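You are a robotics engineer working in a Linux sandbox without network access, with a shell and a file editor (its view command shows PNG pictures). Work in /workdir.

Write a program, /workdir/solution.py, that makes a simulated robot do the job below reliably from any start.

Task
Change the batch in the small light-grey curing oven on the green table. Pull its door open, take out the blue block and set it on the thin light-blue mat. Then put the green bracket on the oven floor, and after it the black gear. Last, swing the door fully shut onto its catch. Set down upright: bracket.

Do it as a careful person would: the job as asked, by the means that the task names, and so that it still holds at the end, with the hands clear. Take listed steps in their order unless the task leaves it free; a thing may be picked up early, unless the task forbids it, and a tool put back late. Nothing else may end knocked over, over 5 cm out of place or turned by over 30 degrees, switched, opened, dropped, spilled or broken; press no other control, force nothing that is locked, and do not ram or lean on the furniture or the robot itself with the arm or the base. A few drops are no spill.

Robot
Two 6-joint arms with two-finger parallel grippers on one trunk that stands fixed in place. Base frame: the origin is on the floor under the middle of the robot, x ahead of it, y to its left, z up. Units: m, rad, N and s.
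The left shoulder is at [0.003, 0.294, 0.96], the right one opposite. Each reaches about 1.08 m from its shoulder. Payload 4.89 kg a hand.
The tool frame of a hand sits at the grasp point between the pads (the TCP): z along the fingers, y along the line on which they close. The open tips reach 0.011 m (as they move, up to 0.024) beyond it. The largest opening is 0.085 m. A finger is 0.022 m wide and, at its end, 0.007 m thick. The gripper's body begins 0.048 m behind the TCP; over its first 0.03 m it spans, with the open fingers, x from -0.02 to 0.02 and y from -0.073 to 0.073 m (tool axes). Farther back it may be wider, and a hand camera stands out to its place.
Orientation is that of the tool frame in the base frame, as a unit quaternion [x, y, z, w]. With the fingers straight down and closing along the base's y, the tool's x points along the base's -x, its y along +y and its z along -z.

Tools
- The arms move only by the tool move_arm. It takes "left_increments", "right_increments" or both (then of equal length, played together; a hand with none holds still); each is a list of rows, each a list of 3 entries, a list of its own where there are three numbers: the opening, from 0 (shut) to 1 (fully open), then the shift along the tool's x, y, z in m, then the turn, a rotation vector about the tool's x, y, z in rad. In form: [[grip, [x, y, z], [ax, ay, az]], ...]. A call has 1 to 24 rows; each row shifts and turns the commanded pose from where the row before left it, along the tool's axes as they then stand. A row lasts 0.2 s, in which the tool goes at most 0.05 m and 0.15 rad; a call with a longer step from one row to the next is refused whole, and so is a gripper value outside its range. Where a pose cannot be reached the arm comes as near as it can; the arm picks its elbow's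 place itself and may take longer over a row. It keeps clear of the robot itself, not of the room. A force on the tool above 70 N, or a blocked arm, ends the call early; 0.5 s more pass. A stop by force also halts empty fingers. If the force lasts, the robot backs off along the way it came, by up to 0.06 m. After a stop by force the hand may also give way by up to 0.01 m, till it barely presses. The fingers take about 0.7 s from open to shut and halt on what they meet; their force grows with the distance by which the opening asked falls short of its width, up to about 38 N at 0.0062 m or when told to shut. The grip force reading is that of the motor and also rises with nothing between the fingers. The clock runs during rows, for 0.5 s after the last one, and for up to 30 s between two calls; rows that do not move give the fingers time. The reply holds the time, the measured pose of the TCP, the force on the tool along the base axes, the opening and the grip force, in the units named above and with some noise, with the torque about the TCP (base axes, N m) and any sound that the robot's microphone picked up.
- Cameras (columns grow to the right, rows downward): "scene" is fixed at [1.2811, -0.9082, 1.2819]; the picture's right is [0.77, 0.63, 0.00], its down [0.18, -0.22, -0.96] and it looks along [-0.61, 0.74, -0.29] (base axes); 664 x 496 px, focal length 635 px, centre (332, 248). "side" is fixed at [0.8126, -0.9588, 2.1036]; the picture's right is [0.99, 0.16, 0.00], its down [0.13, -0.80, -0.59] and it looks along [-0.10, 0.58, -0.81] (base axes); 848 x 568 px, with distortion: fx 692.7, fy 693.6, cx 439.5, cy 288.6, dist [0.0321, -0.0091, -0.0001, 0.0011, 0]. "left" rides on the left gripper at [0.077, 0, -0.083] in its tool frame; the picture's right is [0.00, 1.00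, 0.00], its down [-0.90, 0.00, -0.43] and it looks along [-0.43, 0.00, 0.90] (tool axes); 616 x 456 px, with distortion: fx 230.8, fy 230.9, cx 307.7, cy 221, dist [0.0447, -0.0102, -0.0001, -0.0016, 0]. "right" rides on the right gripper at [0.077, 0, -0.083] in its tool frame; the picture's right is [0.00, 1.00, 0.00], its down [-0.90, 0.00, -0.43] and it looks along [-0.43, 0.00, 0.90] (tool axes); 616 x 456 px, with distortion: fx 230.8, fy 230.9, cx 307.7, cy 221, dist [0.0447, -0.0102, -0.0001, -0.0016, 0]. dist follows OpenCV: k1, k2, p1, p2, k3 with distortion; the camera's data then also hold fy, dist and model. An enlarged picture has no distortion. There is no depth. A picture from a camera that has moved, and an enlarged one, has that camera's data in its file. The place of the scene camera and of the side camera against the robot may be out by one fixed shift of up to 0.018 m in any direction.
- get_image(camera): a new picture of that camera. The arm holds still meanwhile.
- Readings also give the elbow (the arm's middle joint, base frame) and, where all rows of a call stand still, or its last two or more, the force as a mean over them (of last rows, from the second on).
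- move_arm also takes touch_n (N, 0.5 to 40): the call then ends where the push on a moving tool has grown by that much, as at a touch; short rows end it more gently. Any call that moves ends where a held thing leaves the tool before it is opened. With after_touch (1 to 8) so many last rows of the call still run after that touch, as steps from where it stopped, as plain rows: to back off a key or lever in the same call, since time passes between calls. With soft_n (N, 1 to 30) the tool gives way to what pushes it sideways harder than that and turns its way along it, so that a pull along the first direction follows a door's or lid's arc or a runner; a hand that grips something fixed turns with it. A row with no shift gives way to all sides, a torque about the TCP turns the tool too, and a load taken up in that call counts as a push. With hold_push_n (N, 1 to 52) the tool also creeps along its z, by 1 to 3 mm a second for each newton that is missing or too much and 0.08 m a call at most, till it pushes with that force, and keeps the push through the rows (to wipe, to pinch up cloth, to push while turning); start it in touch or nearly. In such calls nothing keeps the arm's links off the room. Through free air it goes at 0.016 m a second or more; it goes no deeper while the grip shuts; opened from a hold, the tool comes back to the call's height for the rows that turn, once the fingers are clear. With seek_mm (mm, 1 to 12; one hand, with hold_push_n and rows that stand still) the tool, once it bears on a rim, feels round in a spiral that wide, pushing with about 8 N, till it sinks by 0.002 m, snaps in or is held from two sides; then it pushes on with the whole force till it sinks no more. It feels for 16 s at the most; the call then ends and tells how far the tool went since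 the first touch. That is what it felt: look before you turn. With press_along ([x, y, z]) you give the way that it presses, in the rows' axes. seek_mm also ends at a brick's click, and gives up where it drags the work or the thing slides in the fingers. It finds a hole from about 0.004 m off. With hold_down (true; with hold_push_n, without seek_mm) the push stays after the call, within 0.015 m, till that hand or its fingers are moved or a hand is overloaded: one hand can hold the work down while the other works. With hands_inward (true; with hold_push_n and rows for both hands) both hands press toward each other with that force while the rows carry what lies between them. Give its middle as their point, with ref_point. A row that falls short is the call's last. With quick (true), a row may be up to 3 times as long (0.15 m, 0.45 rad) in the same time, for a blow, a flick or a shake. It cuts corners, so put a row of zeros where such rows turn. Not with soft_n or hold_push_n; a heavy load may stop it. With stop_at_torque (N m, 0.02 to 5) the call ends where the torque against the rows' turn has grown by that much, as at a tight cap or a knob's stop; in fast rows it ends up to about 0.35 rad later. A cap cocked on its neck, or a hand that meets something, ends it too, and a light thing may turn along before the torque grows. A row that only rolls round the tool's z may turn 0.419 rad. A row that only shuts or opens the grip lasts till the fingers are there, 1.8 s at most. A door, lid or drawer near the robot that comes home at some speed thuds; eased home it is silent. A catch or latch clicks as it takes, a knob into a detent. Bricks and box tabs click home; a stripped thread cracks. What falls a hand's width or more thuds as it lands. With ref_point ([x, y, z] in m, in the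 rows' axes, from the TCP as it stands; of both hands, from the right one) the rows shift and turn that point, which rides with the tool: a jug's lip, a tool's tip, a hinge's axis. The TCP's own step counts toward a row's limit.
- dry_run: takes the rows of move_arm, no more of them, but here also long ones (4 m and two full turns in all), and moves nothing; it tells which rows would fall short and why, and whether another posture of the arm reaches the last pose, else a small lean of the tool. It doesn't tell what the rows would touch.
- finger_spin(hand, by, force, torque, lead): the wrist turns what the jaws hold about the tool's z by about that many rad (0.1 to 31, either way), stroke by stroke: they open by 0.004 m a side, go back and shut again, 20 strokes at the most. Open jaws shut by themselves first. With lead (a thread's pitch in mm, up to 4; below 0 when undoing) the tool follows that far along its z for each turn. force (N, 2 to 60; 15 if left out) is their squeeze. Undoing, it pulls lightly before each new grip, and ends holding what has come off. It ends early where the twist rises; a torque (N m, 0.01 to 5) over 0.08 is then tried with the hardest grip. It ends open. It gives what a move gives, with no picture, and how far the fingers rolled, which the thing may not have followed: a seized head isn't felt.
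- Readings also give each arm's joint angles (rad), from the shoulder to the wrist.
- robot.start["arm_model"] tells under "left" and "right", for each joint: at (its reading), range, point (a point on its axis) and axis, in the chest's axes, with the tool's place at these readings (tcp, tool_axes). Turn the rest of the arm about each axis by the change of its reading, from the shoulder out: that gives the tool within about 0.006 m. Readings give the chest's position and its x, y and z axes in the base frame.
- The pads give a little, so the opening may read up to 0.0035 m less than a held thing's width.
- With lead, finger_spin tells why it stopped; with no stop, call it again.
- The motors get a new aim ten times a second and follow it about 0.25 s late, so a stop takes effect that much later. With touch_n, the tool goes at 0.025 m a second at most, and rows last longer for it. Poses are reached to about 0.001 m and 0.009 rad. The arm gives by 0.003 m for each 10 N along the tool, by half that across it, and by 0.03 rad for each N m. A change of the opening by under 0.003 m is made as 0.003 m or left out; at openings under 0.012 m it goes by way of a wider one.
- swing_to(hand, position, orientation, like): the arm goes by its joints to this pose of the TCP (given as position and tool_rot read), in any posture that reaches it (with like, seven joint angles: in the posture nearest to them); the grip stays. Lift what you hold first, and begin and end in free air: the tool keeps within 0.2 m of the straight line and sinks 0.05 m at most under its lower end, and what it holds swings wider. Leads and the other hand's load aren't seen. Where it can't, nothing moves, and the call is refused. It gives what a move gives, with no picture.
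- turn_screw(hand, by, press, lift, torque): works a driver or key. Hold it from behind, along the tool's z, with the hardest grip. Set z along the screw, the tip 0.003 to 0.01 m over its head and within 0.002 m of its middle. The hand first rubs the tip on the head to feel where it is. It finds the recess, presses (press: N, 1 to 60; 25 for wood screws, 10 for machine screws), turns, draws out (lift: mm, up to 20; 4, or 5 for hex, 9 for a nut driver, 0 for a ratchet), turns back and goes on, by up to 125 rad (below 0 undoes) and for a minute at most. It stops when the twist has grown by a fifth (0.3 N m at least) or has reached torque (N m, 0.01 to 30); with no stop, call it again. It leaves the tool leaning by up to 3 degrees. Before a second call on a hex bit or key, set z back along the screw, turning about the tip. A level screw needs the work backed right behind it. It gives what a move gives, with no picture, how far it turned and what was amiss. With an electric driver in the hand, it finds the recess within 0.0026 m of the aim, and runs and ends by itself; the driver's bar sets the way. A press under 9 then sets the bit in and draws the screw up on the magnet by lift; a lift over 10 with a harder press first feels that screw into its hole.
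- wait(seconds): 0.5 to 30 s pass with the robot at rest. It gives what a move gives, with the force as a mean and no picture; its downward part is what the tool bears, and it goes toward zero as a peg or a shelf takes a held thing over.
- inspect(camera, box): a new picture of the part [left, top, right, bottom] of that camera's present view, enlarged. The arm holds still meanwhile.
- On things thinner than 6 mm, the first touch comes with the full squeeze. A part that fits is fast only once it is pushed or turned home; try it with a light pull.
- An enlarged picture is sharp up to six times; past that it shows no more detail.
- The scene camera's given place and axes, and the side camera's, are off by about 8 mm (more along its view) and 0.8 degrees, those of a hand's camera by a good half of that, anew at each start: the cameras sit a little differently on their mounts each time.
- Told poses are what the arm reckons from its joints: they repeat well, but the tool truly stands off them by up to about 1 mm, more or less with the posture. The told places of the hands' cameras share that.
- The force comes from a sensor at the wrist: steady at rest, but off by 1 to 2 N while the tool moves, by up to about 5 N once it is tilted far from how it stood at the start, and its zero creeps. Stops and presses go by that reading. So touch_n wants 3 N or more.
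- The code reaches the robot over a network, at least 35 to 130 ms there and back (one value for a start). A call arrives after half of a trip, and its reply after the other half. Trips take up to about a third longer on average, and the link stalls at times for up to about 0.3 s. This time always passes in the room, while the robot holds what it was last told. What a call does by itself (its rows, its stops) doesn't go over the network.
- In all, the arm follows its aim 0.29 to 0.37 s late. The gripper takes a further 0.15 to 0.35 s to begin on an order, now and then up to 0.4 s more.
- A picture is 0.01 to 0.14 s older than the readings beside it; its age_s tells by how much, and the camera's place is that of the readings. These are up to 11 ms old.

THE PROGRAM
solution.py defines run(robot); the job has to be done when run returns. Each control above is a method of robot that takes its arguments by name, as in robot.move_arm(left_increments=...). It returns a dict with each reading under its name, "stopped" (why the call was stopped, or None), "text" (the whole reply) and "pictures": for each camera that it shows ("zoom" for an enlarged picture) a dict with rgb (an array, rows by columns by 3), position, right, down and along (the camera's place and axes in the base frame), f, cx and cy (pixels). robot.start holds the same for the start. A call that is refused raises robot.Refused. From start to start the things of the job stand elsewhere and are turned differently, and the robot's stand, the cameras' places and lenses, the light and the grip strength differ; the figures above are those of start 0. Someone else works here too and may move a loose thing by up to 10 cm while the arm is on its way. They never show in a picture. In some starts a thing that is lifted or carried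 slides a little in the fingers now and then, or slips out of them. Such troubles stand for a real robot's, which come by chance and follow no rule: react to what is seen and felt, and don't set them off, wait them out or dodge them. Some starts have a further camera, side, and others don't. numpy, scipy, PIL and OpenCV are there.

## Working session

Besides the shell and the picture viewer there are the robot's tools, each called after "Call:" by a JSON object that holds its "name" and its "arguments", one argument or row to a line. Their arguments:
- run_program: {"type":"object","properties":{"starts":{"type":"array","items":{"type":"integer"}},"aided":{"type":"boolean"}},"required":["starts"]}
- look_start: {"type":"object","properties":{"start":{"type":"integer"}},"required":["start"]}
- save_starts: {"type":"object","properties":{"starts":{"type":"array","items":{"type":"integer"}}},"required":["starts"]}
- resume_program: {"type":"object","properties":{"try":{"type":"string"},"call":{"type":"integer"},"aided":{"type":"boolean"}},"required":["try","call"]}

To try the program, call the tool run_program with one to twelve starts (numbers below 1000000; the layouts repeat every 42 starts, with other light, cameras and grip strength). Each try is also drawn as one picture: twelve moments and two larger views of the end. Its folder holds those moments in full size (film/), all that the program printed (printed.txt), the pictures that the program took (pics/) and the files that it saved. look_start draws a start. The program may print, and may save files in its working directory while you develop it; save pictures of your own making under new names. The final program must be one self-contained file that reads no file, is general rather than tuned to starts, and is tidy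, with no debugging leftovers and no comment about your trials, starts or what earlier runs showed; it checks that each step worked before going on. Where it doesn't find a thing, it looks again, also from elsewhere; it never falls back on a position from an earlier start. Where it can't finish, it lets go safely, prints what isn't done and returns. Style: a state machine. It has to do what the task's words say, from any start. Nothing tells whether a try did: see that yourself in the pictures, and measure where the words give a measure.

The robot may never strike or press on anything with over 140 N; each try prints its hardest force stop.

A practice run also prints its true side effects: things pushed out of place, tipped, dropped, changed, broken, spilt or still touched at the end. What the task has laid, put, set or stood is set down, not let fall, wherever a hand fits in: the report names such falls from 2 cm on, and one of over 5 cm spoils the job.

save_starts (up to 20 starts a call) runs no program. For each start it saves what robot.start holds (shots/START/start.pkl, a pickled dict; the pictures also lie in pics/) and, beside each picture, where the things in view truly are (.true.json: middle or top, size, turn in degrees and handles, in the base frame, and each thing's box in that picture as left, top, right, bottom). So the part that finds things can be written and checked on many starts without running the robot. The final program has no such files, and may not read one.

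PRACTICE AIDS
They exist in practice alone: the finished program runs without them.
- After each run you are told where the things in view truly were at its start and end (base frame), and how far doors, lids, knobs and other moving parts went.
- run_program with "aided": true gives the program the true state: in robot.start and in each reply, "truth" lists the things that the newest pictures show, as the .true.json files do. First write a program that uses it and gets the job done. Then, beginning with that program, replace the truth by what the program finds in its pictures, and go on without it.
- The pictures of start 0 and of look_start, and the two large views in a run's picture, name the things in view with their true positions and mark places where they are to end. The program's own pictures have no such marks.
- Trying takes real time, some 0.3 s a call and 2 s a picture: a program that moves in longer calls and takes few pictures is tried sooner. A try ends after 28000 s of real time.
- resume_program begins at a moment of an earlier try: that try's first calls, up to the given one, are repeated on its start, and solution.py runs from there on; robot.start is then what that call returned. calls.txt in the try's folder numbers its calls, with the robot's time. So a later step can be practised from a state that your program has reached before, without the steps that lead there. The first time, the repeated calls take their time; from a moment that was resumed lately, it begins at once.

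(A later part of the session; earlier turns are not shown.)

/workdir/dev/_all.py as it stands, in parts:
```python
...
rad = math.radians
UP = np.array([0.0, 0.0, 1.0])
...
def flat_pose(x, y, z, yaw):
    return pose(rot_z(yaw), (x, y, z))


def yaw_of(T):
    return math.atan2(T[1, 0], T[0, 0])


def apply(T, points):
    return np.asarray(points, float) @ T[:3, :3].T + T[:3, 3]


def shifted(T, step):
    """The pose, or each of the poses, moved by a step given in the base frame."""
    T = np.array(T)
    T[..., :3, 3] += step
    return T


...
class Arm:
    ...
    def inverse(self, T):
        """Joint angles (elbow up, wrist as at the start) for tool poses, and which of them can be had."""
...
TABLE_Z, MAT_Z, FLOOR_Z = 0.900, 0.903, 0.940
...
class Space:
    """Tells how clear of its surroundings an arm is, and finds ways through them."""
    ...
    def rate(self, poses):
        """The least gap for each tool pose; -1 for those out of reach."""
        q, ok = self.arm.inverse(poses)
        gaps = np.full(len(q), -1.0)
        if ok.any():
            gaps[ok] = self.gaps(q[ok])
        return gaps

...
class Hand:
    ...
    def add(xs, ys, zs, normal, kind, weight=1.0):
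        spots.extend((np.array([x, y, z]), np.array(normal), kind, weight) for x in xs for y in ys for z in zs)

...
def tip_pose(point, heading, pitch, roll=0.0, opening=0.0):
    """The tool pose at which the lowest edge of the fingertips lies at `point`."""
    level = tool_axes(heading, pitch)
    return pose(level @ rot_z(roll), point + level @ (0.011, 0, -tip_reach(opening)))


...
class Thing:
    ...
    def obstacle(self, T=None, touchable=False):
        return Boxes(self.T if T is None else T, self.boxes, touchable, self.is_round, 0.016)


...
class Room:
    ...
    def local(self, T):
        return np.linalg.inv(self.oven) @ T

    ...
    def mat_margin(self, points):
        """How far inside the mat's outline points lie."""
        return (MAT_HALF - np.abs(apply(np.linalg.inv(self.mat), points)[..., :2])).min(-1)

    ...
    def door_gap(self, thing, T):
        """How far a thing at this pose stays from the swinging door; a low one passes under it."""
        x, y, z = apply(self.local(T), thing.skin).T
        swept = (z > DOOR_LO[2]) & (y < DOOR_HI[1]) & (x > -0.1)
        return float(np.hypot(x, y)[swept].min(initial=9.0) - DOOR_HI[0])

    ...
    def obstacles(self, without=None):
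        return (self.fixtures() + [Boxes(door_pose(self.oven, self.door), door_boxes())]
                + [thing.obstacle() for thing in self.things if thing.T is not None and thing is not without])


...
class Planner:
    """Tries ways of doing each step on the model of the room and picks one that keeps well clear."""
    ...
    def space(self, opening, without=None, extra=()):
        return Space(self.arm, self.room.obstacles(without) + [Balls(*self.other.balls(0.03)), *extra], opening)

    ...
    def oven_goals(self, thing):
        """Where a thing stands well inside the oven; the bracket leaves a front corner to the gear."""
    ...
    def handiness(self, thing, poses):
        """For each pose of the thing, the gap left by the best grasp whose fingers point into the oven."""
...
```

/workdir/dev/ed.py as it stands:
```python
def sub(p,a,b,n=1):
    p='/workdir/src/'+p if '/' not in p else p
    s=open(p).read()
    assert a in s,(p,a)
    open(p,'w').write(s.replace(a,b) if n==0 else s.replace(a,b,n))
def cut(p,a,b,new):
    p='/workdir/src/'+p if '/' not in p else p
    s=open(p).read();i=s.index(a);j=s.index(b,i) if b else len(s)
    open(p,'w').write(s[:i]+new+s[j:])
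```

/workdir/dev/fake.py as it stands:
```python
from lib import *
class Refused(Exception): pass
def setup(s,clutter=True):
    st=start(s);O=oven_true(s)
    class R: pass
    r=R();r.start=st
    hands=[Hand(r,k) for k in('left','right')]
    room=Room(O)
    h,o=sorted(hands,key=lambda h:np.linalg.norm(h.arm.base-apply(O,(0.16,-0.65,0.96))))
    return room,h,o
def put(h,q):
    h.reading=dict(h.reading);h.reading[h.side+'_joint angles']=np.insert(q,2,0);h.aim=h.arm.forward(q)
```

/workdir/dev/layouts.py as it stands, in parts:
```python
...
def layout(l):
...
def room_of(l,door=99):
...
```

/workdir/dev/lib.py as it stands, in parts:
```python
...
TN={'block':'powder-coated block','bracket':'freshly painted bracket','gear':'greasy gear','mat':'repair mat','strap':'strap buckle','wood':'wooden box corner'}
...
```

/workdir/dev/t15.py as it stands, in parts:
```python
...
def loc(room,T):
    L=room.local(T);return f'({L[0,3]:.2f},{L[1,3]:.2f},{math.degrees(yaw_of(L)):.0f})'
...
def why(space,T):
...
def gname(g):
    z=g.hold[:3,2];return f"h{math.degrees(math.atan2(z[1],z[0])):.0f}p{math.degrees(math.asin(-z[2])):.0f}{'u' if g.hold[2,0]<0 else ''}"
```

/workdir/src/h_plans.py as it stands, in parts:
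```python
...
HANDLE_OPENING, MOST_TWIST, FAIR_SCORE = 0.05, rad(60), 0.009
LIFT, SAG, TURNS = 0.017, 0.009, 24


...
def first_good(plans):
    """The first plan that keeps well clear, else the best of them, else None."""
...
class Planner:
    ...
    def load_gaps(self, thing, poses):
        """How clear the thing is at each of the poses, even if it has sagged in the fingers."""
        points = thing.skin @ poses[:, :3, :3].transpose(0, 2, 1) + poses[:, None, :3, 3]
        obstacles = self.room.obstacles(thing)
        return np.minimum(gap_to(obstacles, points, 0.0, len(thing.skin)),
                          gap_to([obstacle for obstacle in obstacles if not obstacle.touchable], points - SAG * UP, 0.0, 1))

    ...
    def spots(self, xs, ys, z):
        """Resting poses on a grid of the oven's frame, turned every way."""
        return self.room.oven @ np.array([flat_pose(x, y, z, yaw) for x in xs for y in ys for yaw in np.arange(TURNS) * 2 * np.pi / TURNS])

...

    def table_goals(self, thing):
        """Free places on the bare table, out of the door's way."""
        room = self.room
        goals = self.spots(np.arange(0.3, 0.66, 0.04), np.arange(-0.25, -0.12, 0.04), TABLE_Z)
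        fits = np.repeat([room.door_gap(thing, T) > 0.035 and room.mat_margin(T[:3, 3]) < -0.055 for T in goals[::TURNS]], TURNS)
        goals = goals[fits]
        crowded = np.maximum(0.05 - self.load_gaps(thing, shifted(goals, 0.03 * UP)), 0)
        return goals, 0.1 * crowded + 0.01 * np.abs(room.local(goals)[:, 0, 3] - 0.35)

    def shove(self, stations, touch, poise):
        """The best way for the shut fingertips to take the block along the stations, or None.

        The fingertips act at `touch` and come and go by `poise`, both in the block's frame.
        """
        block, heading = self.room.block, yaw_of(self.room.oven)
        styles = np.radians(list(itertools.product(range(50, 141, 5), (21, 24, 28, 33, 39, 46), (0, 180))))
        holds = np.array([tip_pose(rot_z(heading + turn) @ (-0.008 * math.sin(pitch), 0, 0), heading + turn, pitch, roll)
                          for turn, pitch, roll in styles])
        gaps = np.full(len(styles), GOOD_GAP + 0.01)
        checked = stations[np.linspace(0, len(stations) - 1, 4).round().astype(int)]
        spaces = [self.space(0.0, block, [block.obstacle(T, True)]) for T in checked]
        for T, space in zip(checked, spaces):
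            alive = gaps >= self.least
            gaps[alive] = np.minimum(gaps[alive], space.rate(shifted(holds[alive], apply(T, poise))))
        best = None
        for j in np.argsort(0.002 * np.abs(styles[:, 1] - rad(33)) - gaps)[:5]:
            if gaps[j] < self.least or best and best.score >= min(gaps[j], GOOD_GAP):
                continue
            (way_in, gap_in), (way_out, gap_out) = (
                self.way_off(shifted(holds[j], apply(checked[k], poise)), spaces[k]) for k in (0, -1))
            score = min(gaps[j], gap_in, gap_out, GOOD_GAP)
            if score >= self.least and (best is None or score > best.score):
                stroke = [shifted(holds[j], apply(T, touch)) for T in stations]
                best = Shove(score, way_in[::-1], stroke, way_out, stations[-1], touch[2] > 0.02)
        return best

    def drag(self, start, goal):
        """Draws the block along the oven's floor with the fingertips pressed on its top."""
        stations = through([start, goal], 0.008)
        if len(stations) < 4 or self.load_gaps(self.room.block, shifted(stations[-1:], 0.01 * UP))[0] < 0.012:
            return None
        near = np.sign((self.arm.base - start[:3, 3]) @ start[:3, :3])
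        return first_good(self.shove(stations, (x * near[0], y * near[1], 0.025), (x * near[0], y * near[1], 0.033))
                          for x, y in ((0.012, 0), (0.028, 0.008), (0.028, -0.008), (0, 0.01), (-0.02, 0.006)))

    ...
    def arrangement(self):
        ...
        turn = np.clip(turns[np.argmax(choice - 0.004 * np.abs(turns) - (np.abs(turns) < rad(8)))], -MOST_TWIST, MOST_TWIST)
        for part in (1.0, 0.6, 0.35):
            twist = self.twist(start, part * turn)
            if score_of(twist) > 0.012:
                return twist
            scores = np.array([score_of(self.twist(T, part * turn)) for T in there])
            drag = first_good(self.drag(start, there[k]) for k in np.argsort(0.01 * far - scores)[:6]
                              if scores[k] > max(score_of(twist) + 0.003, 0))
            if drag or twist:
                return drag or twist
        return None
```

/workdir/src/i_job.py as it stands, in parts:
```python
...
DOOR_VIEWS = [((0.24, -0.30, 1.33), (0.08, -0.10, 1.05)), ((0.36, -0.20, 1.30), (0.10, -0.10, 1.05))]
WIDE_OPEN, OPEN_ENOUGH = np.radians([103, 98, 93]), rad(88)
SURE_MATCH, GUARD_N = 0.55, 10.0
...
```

```bash
cd /workdir/dev; cat > t24.py <<'EOF'
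from mc import *
for l,x,y,a in ((26,.15,.29,48),(29,.15,.28,-24),(33,.19,.32,174),(16,.11,.27,67)):
    room,P=room_of(l,103);b=room.block;b.T=room.oven@flat_pose(x,y,FLOOR_Z,rad(a));hd=yaw_of(room.oven)
    print(l,P.hand.side,apply(np.linalg.inv(room.oven),P.arm.base).round(2))
    for PP in (P,Planner(room,P.other,P.hand)):
      sp=Space(PP.arm,room.obstacles(b)+[b.obstacle(None,True)],0.0);R=[]
      for tx,ty in itertools.product((-.036,-.02,0,.02,.036),(-.016,0,.016)):
        if (b.T[:3,:2]@(tx,ty))@room.oven[:3,1]>-0.012: continue
        st=list(itertools.product(range(50,141,5),(9,13,17,21,24,28,33),(0,180,90,-90)))
        H=np.array([tip_pose(apply(b.T,(tx,ty,.033)),hd+rad(h),rad(p),rad(r)) for h,p,r in st])
        g=sp.rate(H)
        for r in(0,180,90,-90):
            k=np.argmax(g-(np.array(st)[:,2]!=r));R.append((g[k],(tx,ty),st[k],H[k]))
      R.sort(key=lambda r:-r[0]);seen=set()
      print('  ',PP.hand.side,[(t,s,why(sp,H)) for g,t,s,H in R if s[2] not in seen and not seen.add(s[2])])
EOF
python3 t24.py; cat > t25.py <<'EOF'
from mc import *
room,P=room_of(7,103);th=room.bracket;room.block.T=room.mat@flat_pose(0.03,0,0,0)
print(loc(room,room.mat),P.arm.low,P.arm.high,apply(np.linalg.inv(room.oven),P.arm.base).round(2))
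goals,c=P.oven_goals(th);R=[]
for g in th.grasps:
    if g.cost>0: continue
    sp=P.space(g.opening,th);r=sp.rate(goals@g.hold);k=np.argmax(np.minimum(r,.02)-c);R.append((min(r[k],.02)-c[k],gname(g),loc(room,goals[k]),why(sp,goals[k]@g.hold),P.arm.inverse(goals[k]@g.hold)[0][0].round(2).tolist()))
for r in sorted(R,reverse=True)[:6]: print(r)
EOF
python3 t25.py
```

```text
26 left [-0.05 -0.86  0.96]
   left [((-0.036, -0.016), (50, 9, 0), 'IK q2=0.00'), ((-0.036, -0.016), (50, 9, 180), 'IK q2=0.00'), ((-0.036, -0.016), (50, 9, 90), 'IK q2=0.00'), ((-0.036, -0.016), (50, 9, -90), 'IK q2=0.00')]
   right [((-0.036, -0.016), (50, 9, 0), 'IK q2=0.00 q4=2.85'), ((-0.036, -0.016), (50, 9, 180), 'IK q2=0.00 q4=2.85'), ((-0.036, -0.016), (50, 9, 90), 'IK q2=0.00 q4=2.85'), ((-0.036, -0.016), (50, 9, -90), 'IK q2=0.00 q4=2.85')]
29 right [-0.04 -0.82  0.96]
   right [((0.036, -0.016), (90, 24, 0), '25:door/upper'), ((0.036, -0.016), (85, 24, 90), '22:floor/tool[0,52,-77]'), ((0.036, -0.016), (85, 24, -90), '22:floor/tool[0,-52,-77]'), ((0.036, -0.016), (75, 28, 180), '-0:floor/tool[80,0,-90]')]
   left [((0.036, 0), (95, 24, 0), '-39:walls/fore'), ((0.036, 0), (95, 24, 180), '-39:walls/fore'), ((0.036, 0), (95, 24, 90), '-39:walls/fore'), ((0.036, 0), (95, 24, -90), '-39:walls/fore')]
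33 right [ 0.06 -0.72  0.96]
   right [((0.036, 0.016), (90, 24, 90), '-9:floor/wrist'), ((0.036, 0.016), (90, 24, -90), '-9:floor/wrist'), ((0.036, 0.016), (90, 28, 0), '-9:walls/fore'), ((0.036, 0.016), (90, 28, 180), '-9:walls/fore')]
   left [((0, 0.016), (115, 33, 0), '-39:walls/tool[0,0,-274]'), ((0, 0.016), (115, 33, 180), '-39:walls/tool[0,0,-274]'), ((0, 0.016), (115, 33, -90), '-39:walls/tool[0,0,-274]'), ((0, 0.016), (105, 33, 90), '-40:walls/fore')]
16 left [ 0.21 -0.58  0.96]
   left [((-0.036, -0.016), (120, 24, 0), '12:walls/tool[0,0,-274]'), ((-0.036, -0.016), (120, 24, 90), '12:walls/tool[0,0,-274]'), ((-0.036, -0.016), (120, 24, -90), '12:walls/tool[0,0,-274]'), ((-0.036, -0.016), (115, 28, 180), '-0:floor/tool[80,0,-90]')]
   right [((-0.036, -0.016), (50, 9, 0), 'IK q2=0.00'), ((-0.036, -0.016), (50, 9, 180), 'IK q2=0.00'), ((-0.036, -0.016), (50, 9, 90), 'IK q2=0.00'), ((-0.036, -0.016), (50, 9, -90), 'IK q2=0.00')]
(0.09,-0.18,-180) [-1.46 -1.55  0.2  -1.08  0.25 -3.02] [2.9  1.85 2.75 4.68 2.8  3.02] [ 0.07 -0.53  0.96]
(np.float64(0.02), 'h90p39u', '(0.11,0.11,45)', '21:floor/tool[80,0,-90]', [-1.34, 0.22, 2.1, 2.59, 0.71, -1.22])
(np.float64(0.02), 'h90p39', '(0.11,0.11,45)', '28:walls/tool[7,-22,20]', [-1.34, 0.22, 2.1, 2.59, 0.71, 1.92])
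(np.float64(0.02), 'h90p33', '(0.11,0.11,45)', '29:walls/tool[7,-22,20]', [-1.38, 0.25, 2.14, 2.67, 0.6, 1.91])
(np.float64(0.02), 'h90p28', '(0.11,0.11,45)', '30:walls/tool[8,-22,20]', [-1.41, 0.28, 2.17, 2.75, 0.51, 1.91])
(np.float64(0.02), 'h90p24', '(0.11,0.11,45)', '31:floor/tool[0,-22,-27]', [-1.43, 0.32, 2.2, 2.83, 0.44, 1.92])
(np.float64(0.01979186479632444), 'h-90p39u', '(0.21,0.11,135)', '21:floor/tool[80,0,-90]', [-1.13, 0.33, 2.11, 3.29, 1.91, 0.29])
```

```bash
cd /workdir; python3 - <<'EOF'
import sys,re; sys.path.insert(0,'dev')
from ed import *
cut('h_plans.py','    def table_goals(self, thing):','    def shove(self','''    def table_goals(self, thing):
        """Free places on the table or the mat; while the door is still to be opened, out of its way."""
        room = self.room
        goals = self.spots(np.arange(0.1, 0.66, 0.04), np.arange(-0.25, -0.1, 0.04), TABLE_Z)
        margin = room.mat_margin(goals[:, :3, 3])
        goals[margin > 0, 2, 3] = MAT_Z
        swept = np.repeat([room.door < OPEN_ENOUGH and room.door_gap(thing, T) < 0.035 for T in goals[::TURNS]], TURNS)
        goals = goals[(np.abs(margin) > 0.055) & ~swept]
        crowded = np.maximum(0.05 - self.load_gaps(thing, shifted(goals, 0.03 * UP)), 0)
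        return goals, 0.1 * crowded + 0.01 * np.abs(room.local(goals)[:, 0, 3] - 0.35) + 0.002 * (goals[:, 2, 3] > TABLE_Z)

''')
sub('h_plans.py','LIFT, SAG, TURNS = 0.017, 0.009, 24\n','LIFT, SAG, TURNS, OPEN_ENOUGH = 0.017, 0.009, 24, rad(88)\n')
sub('i_job.py','WIDE_OPEN, OPEN_ENOUGH = np.radians([103, 98, 93]), rad(88)','WIDE_OPEN = np.radians([103, 98, 93])')
sub('h_plans.py','for x, y in ((0.012, 0), (0.028, 0.008), (0.028, -0.008), (0, 0.01), (-0.02, 0.006)))','for x, y in ((0.012, 0), (0.028, 0.008), (0.028, -0.008), (0, 0.01), (-0.02, 0.006), (0.035, 0.015)))')
sub('h_plans.py','''            if drag or twist:
                return drag or twist
        return None''','''            if drag or twist:
                return drag or twist
        return first_good(self.drag(start, there[k]) for k in np.argsort(-handy)[:6] if far[k] > 0.06)''')
sub('/workdir/dev/mc.py',"low'","low'")
EOF
cd dev; python3 -c "import lib"; export OMP_NUM_THREADS=1 OPENBLAS_NUM_THREADS=1; python3 mc.py table 0 7 2 0 28;  python3 mc.py block 1 29 16; (timeout 480 python3 mc.py table 1 > /tmp/a.txt 2>&1 &  sleep 3; timeout 470 python3 mc.py block 2 > /tmp/b.txt 2>&1; wait); cat /tmp/a.txt; echo; cat /tmp/b.txt
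```

```text
7r br(0.36,-0.28,-115) low (NONE) stage 18mm p33 h-15 z0.917 (0.34,-0.25,-105) low (NONE) stage 18mm p45 h-15 z0.917 (0.34,-0.25,-105) => NONE 5s
2r ge(0.45,0.05,90) low (NONE) stage 5mm p80u h135 z1.047 (0.34,-0.25,75) => 17mm p45 h90 z0.957 (0.18,0.08,105) 13s
0r br(0.78,-0.18,-90) (6mm p39u h135 z0.957 (0.11,0.12,45)) stage 8mm p60 h-60 z0.917 (0.46,-0.25,-150) => 17mm p24 h105 z0.997 (0.11,0.18,-165) 14s
28l br(0.62,-0.21,159) (7mm p33u h105 z0.957 (0.11,0.14,-165)) stage 19mm p80u h-90 z0.917 (0.38,-0.13,180) => 15mm p28 h120 z0.957 (0.11,0.14,-150) 8s
16l (0.11,0.27,67) low D4(0.22,0.07,67) => 19mm p45 h90 z0.949 (0.12,-0.15,90) 7s
0r br(0.85,-0.16,-90) low (NONE) stage NONE => NONE 13s
2r ge(0.50,0.10,90) (NONE) stage 19mm p60 h105 z1.047 (0.34,-0.25,75) => 17mm p45 h90 z0.957 (0.18,0.08,105) 19s
7r br(0.41,-0.25,-115) low (NONE) stage 18mm p33 h-15 z0.917 (0.34,-0.25,-105) low (NONE) stage 18mm p45 h-15 z0.917 (0.34,-0.25,-105) => NONE 4s
15r br(0.60,-0.17,-140) low (NONE) stage NONE => NONE 10s
19r ge(0.52,0.08,-1) (NONE) stage 19mm p60u h105 z0.917 (0.42,-0.21,-15) => 17mm p45 h90 z0.957 (0.21,0.10,-15) 39s
20r ge(0.44,0.03,6) (NONE) stage 16mm p24 h120 z0.917 (0.42,-0.25,-15) => 17mm p45 h90 z0.957 (0.18,0.08,15) 35s
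21l br(0.46,-0.21,103) => 7mm p33u h105 z0.957 (0.13,0.16,-165) 4s
31r ge(0.48,0.15,-26) (NONE) stage 19mm p39 h90 z0.917 (0.42,-0.17,-45) => 17mm p45 h60 z0.957 (0.21,0.08,-15) 27s
38l br(0.73,-0.23,-155) low (NONE) stage NONE => NONE 2s

7r (0.17,0.13,-25) D20(0.19,0.14,-25) T20(0.22,0.17,-55) D20(0.22,0.14,-55) T20(0.23,0.14,-65) T20(0.25,0.15,-75) D18(0.16,0.07,-75) => 14mm p60u h90 z0.949 (0.09,-0.16,-90) 8s
18r (0.23,0.30,127) low D3(0.16,0.07,127) => 19mm p45 h120 z0.949 (0.09,-0.15,120) 6s
26l (0.16,0.29,48) low stuck => NONE 5s
30r (0.18,0.31,160) low stuck => NONE 7s
33r (0.18,0.31,174) low stuck => NONE 9s
35l (0.19,0.12,36) D18(0.13,0.07,36) T20(0.09,0.10,72) D20(0.13,0.07,72) T10(0.09,0.07,104) D20(0.16,0.07,104) => 19mm p33 h105 z0.949 (0.15,-0.17,105) 5s
38l (0.10,0.24,46) low stuck => NONE 6s
```

```bash
cd /workdir/dev; cat > t24.py <<'EOF'
from mc import *
for l,x,y,a in ((0,.85,-.16,-90),(15,.6,-.17,-140),(38,.73,-.23,-155),(7,.36,-.28,-115)):
    room,P=room_of(l,103);th=room.bracket;th.T=room.oven@flat_pose(x,y,TABLE_Z,rad(a));room.block.T=room.mat@flat_pose(0.03,0,0,0)
    print(l,P.hand.side,apply(np.linalg.inv(room.oven),P.arm.base).round(2),loc(room,room.gear.T),loc(room,room.mat))
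    for PP in (P,Planner(room,P.other,P.hand)):
      R=[]
      for g in th.grasps:
        sp=Space(PP.arm,room.obstacles(th)+[th.obstacle(None,True)],g.opening);R.append((sp.rate((th.T@g.hold)[None])[0],gname(g),why(sp,th.T@g.hold)))
      seen=set();print('  ',PP.hand.side,' '.join([f'{b}={c}' for a,b,c in sorted(R,reverse=True) if b not in seen and not seen.add(b)][:(14 if l==7 and PP is P else 4)]))
goals,costs=P.table_goals(th);h=P.handiness(th,goals)
print(sorted({loc(room,g)[:11] for g in goals[h>0.02]}))
room,P=room_of(38,103);print(apply(np.linalg.inv(room.oven),P.arm.base).round(2),apply(np.linalg.inv(room.oven),P.other.arm.base).round(2))
EOF
python3 t24.py; python3 - <<'EOF'
import sys;sys.path.insert(0,'/workdir/dev')
from layouts import *
for l in range(42):
    room,h,o=setup(l);L=layout(l);f=lambda n:'%.2f,%.2f'%L[TN[n]][:2] if TN[n] in L else '-'
    print(l,h.side[0],apply(np.linalg.inv(room.oven),h.arm.base)[:2].round(2),apply(np.linalg.inv(room.oven),o.arm.base)[:2].round(2),'bl',f('block'),'br',f('bracket'),'ge',f('gear'))
EOF
```

```text
0 right [ 0.06 -0.77  0.96] (0.43,-0.14,6) (0.16,-0.22,-83)
   right h90p39u=-8:clutter/tool[0,20,-1] h90p39=-8:clutter/tool[0,-20,-1] h90p33u=-10:clutter/tool[0,20,-1] h90p33=-10:clutter/tool[0,-20,-1]
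   left h90p80u=IK q2=0.00 h90p80=IK q2=0.00 h90p70u=IK q2=0.00 h90p70=IK q2=0.00
15 right [ 0.01 -0.77  0.96] (0.70,-0.20,-161) (0.16,-0.18,103)
   right h-90p60u=28:self/tool[0,-22,-27] h-90p60=28:self/tool[0,22,-27] h-90p52=25:self/tool[0,22,-27] h-90p45=24:self/tool[0,22,-27]
   left h90p80u=IK q2=0.00 h90p80=IK q2=0.00 h90p70u=IK q2=0.00 h90p70=IK q2=0.00
38 left [ 0.05 -0.86  0.96] (0.68,-0.14,9) (0.22,-0.17,-72)
   left h90p80u=IK q2=0.00 h90p80=IK q2=0.00 h90p70u=IK q2=0.00 h90p70=IK q2=0.00
   right h-90p80u=30:self/tool[0,22,-27] h-90p80=30:self/tool[0,-22,-27] h90p80u=30:self/tool[0,-22,-27] h90p80=30:self/tool[0,22,-27]
7 right [ 0.07 -0.53  0.96] (0.26,-0.13,-114) (0.09,-0.18,-180)
   right h90p33=23:self/tool[0,-22,-27] h90p39=23:self/tool[0,22,-27] h90p28=17:own h90p39u=12:thing/tool[80,0,-90] h90p24=8:own h90p33u=1:thing/tool[80,0,-90] h90p28u=-5:thing/tool[80,0,-90] h90p24u=-10:floor/tool[80,0,-90] h90p80u=IK q0=-1.85 h90p80=IK q0=-1.85 h90p70u=IK q0=-1.76 h90p70=IK q0=-1.76 h90p60u=IK q0=-1.65 h90p60=IK q0=-1.65
   left h90p80u=IK q2=0.00 h90p80=IK q2=0.00 h90p70u=IK q2=0.00 h90p70=IK q2=0.00
['(0.14,-0.13']
[ 0.05 -0.86  0.96] [ 0.89 -0.86  0.96]
0 r [ 0.06 -0.77] [-0.54 -0.18] bl 0.08,0.12 br 0.78,-0.18 ge 0.43,-0.14
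1 r [ 0.01 -0.87] [-0.59 -0.28] bl - br 0.39,-0.22 ge 0.51,-0.26
2 r [ 0.06 -0.67] [-0.54 -0.08] bl 0.16,0.27 br 0.46,-0.20 ge 0.45,0.05
3 l [ 0.05 -0.86] [ 0.89 -0.86] bl 0.17,0.11 br 0.56,-0.21 ge 0.46,-0.26
4 r [ 0.06 -0.72] [-0.54 -0.13] bl 0.08,0.24 br 0.56,-0.28 ge 0.63,-0.20
5 r [ 0.01 -0.87] [-0.59 -0.28] bl 0.24,0.08 br 0.44,-0.23 ge 0.45,-0.11
6 r [ 0.06 -0.82] [-0.54 -0.23] bl 0.24,0.13 br 0.60,-0.17 ge 0.38,-0.20
7 r [ 0.07 -0.53] [-0.52 -1.13] bl 0.19,0.18 br 0.36,-0.28 ge 0.26,-0.13
8 r [ 0.01 -0.87] [-0.59 -0.28] bl 0.06,0.08 br 0.44,-0.17 ge 0.26,-0.28
9 r [ 0.06 -0.72] [-0.54 -0.13] bl 0.19,0.25 br 0.56,-0.19 ge 0.30,-0.24
10 r [ 0.01 -0.87] [-0.59 -0.28] bl 0.22,0.07 br 0.57,-0.26 ge 0.43,-0.27
11 r [ 0.01 -0.72] [-0.59 -0.13] bl 0.17,0.09 br 0.77,-0.20 ge 0.45,-0.06
12 r [ 0.07 -0.63] [-0.52 -1.22] bl 0.25,0.17 br 0.34,-0.15 ge 0.58,-0.23
13 r [ 0.01 -0.77] [-0.59 -0.18] bl 0.23,0.21 br 0.58,-0.28 ge 0.74,-0.19
14 l [ 0.06 -0.63] [ 0.66 -1.22] bl 0.19,0.18 br 0.73,-0.20 ge 0.43,-0.23
15 r [ 0.01 -0.77] [-0.59 -0.18] bl 0.16,0.24 br 0.58,-0.19 ge 0.70,-0.20
16 l [ 0.21 -0.58] [ 0.81 -1.17] bl 0.08,0.18 br 0.29,-0.24 ge 0.39,-0.07
17 r [ 0.01 -0.73] [-0.59 -0.13] bl 0.25,0.20 br 0.41,-0.17 ge 0.58,-0.18
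18 r [ 0.06 -0.77] [-0.54 -0.18] bl 0.21,0.23 br 0.54,-0.17 ge 0.32,-0.20
19 r [ 0.06 -0.72] [-0.54 -0.13] bl 0.11,0.28 br 0.57,-0.24 ge 0.49,0.07
20 r [ 0.06 -0.72] [-0.54 -0.13] bl 0.25,0.23 br 0.46,-0.23 ge 0.50,-0.01
21 l [-0.05 -0.86] [ 0.79 -0.86] bl - br 0.42,-0.27 ge 0.55,-0.25
22 r [ 0.01 -0.77] [-0.59 -0.18] bl 0.23,0.15 br 0.36,-0.25 ge 0.26,-0.17
23 r [ 0.06 -0.82] [-0.54 -0.23] bl 0.20,0.09 br 0.35,-0.20 ge 0.52,-0.25
24 r [ 0.01 -0.67] [-0.59 -0.08] bl 0.12,0.21 br 0.54,-0.18 ge 0.39,-0.10
25 r [-0.04 -0.82] [-0.64 -0.23] bl 0.20,0.21 br 0.50,-0.21 ge 0.35,-0.27
26 l [-0.05 -0.86] [ 0.79 -0.86] bl 0.19,0.20 br 0.42,-0.29 ge 0.52,-0.28
27 r [ 0.06 -0.72] [-0.54 -0.13] bl 0.10,0.23 br 0.61,-0.23 ge 0.54,-0.14
28 l [ 0.15 -0.86] [ 0.99 -0.86] bl 0.10,0.10 br 0.62,-0.21 ge 0.33,-0.24
29 r [-0.04 -0.82] [-0.64 -0.23] bl 0.08,0.22 br 0.74,-0.20 ge 0.54,-0.18
30 r [-0.04 -0.82] [-0.64 -0.23] bl 0.14,0.26 br 0.49,-0.22 ge 0.38,-0.19
31 r [ 0.06 -0.72] [-0.54 -0.13] bl 0.21,0.19 br 0.50,-0.20 ge 0.46,0.06
32 l [ 0.3  -0.81] [ 1.14 -0.81] bl 0.19,0.11 br 0.65,-0.25 ge 0.65,-0.14
33 r [ 0.06 -0.72] [-0.54 -0.13] bl 0.18,0.26 br 0.46,-0.16 ge 0.55,-0.23
34 r [ 0.14 -0.61] [-0.7  -0.61] bl 0.19,0.17 br 0.29,-0.25 ge 0.56,-0.27
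35 l [ 0.05 -0.86] [ 0.89 -0.86] bl 0.21,0.09 br 0.39,-0.24 ge 0.52,-0.27
36 l [ 0.11 -0.68] [ 0.71 -1.27] bl 0.12,0.20 br 0.54,-0.19 ge 0.38,-0.03
37 r [-0.09 -0.77] [-0.69 -0.18] bl 0.11,0.24 br 0.50,-0.27 ge 0.59,-0.18
38 l [ 0.05 -0.86] [ 0.89 -0.86] bl - br 0.66,-0.28 ge 0.68,-0.14
39 l [ 0.16 -0.63] [ 0.76 -1.22] bl 0.14,0.20 br 0.57,-0.22 ge 0.48,-0.22
40 r [ 0.01 -0.87] [-0.59 -0.28] bl 0.23,0.10 br 0.42,-0.29 ge 0.60,-0.24
41 r [ 0.06 -0.82] [-0.54 -0.23] bl 0.15,0.10 br 0.56,-0.23 ge 0.39,-0.17
```

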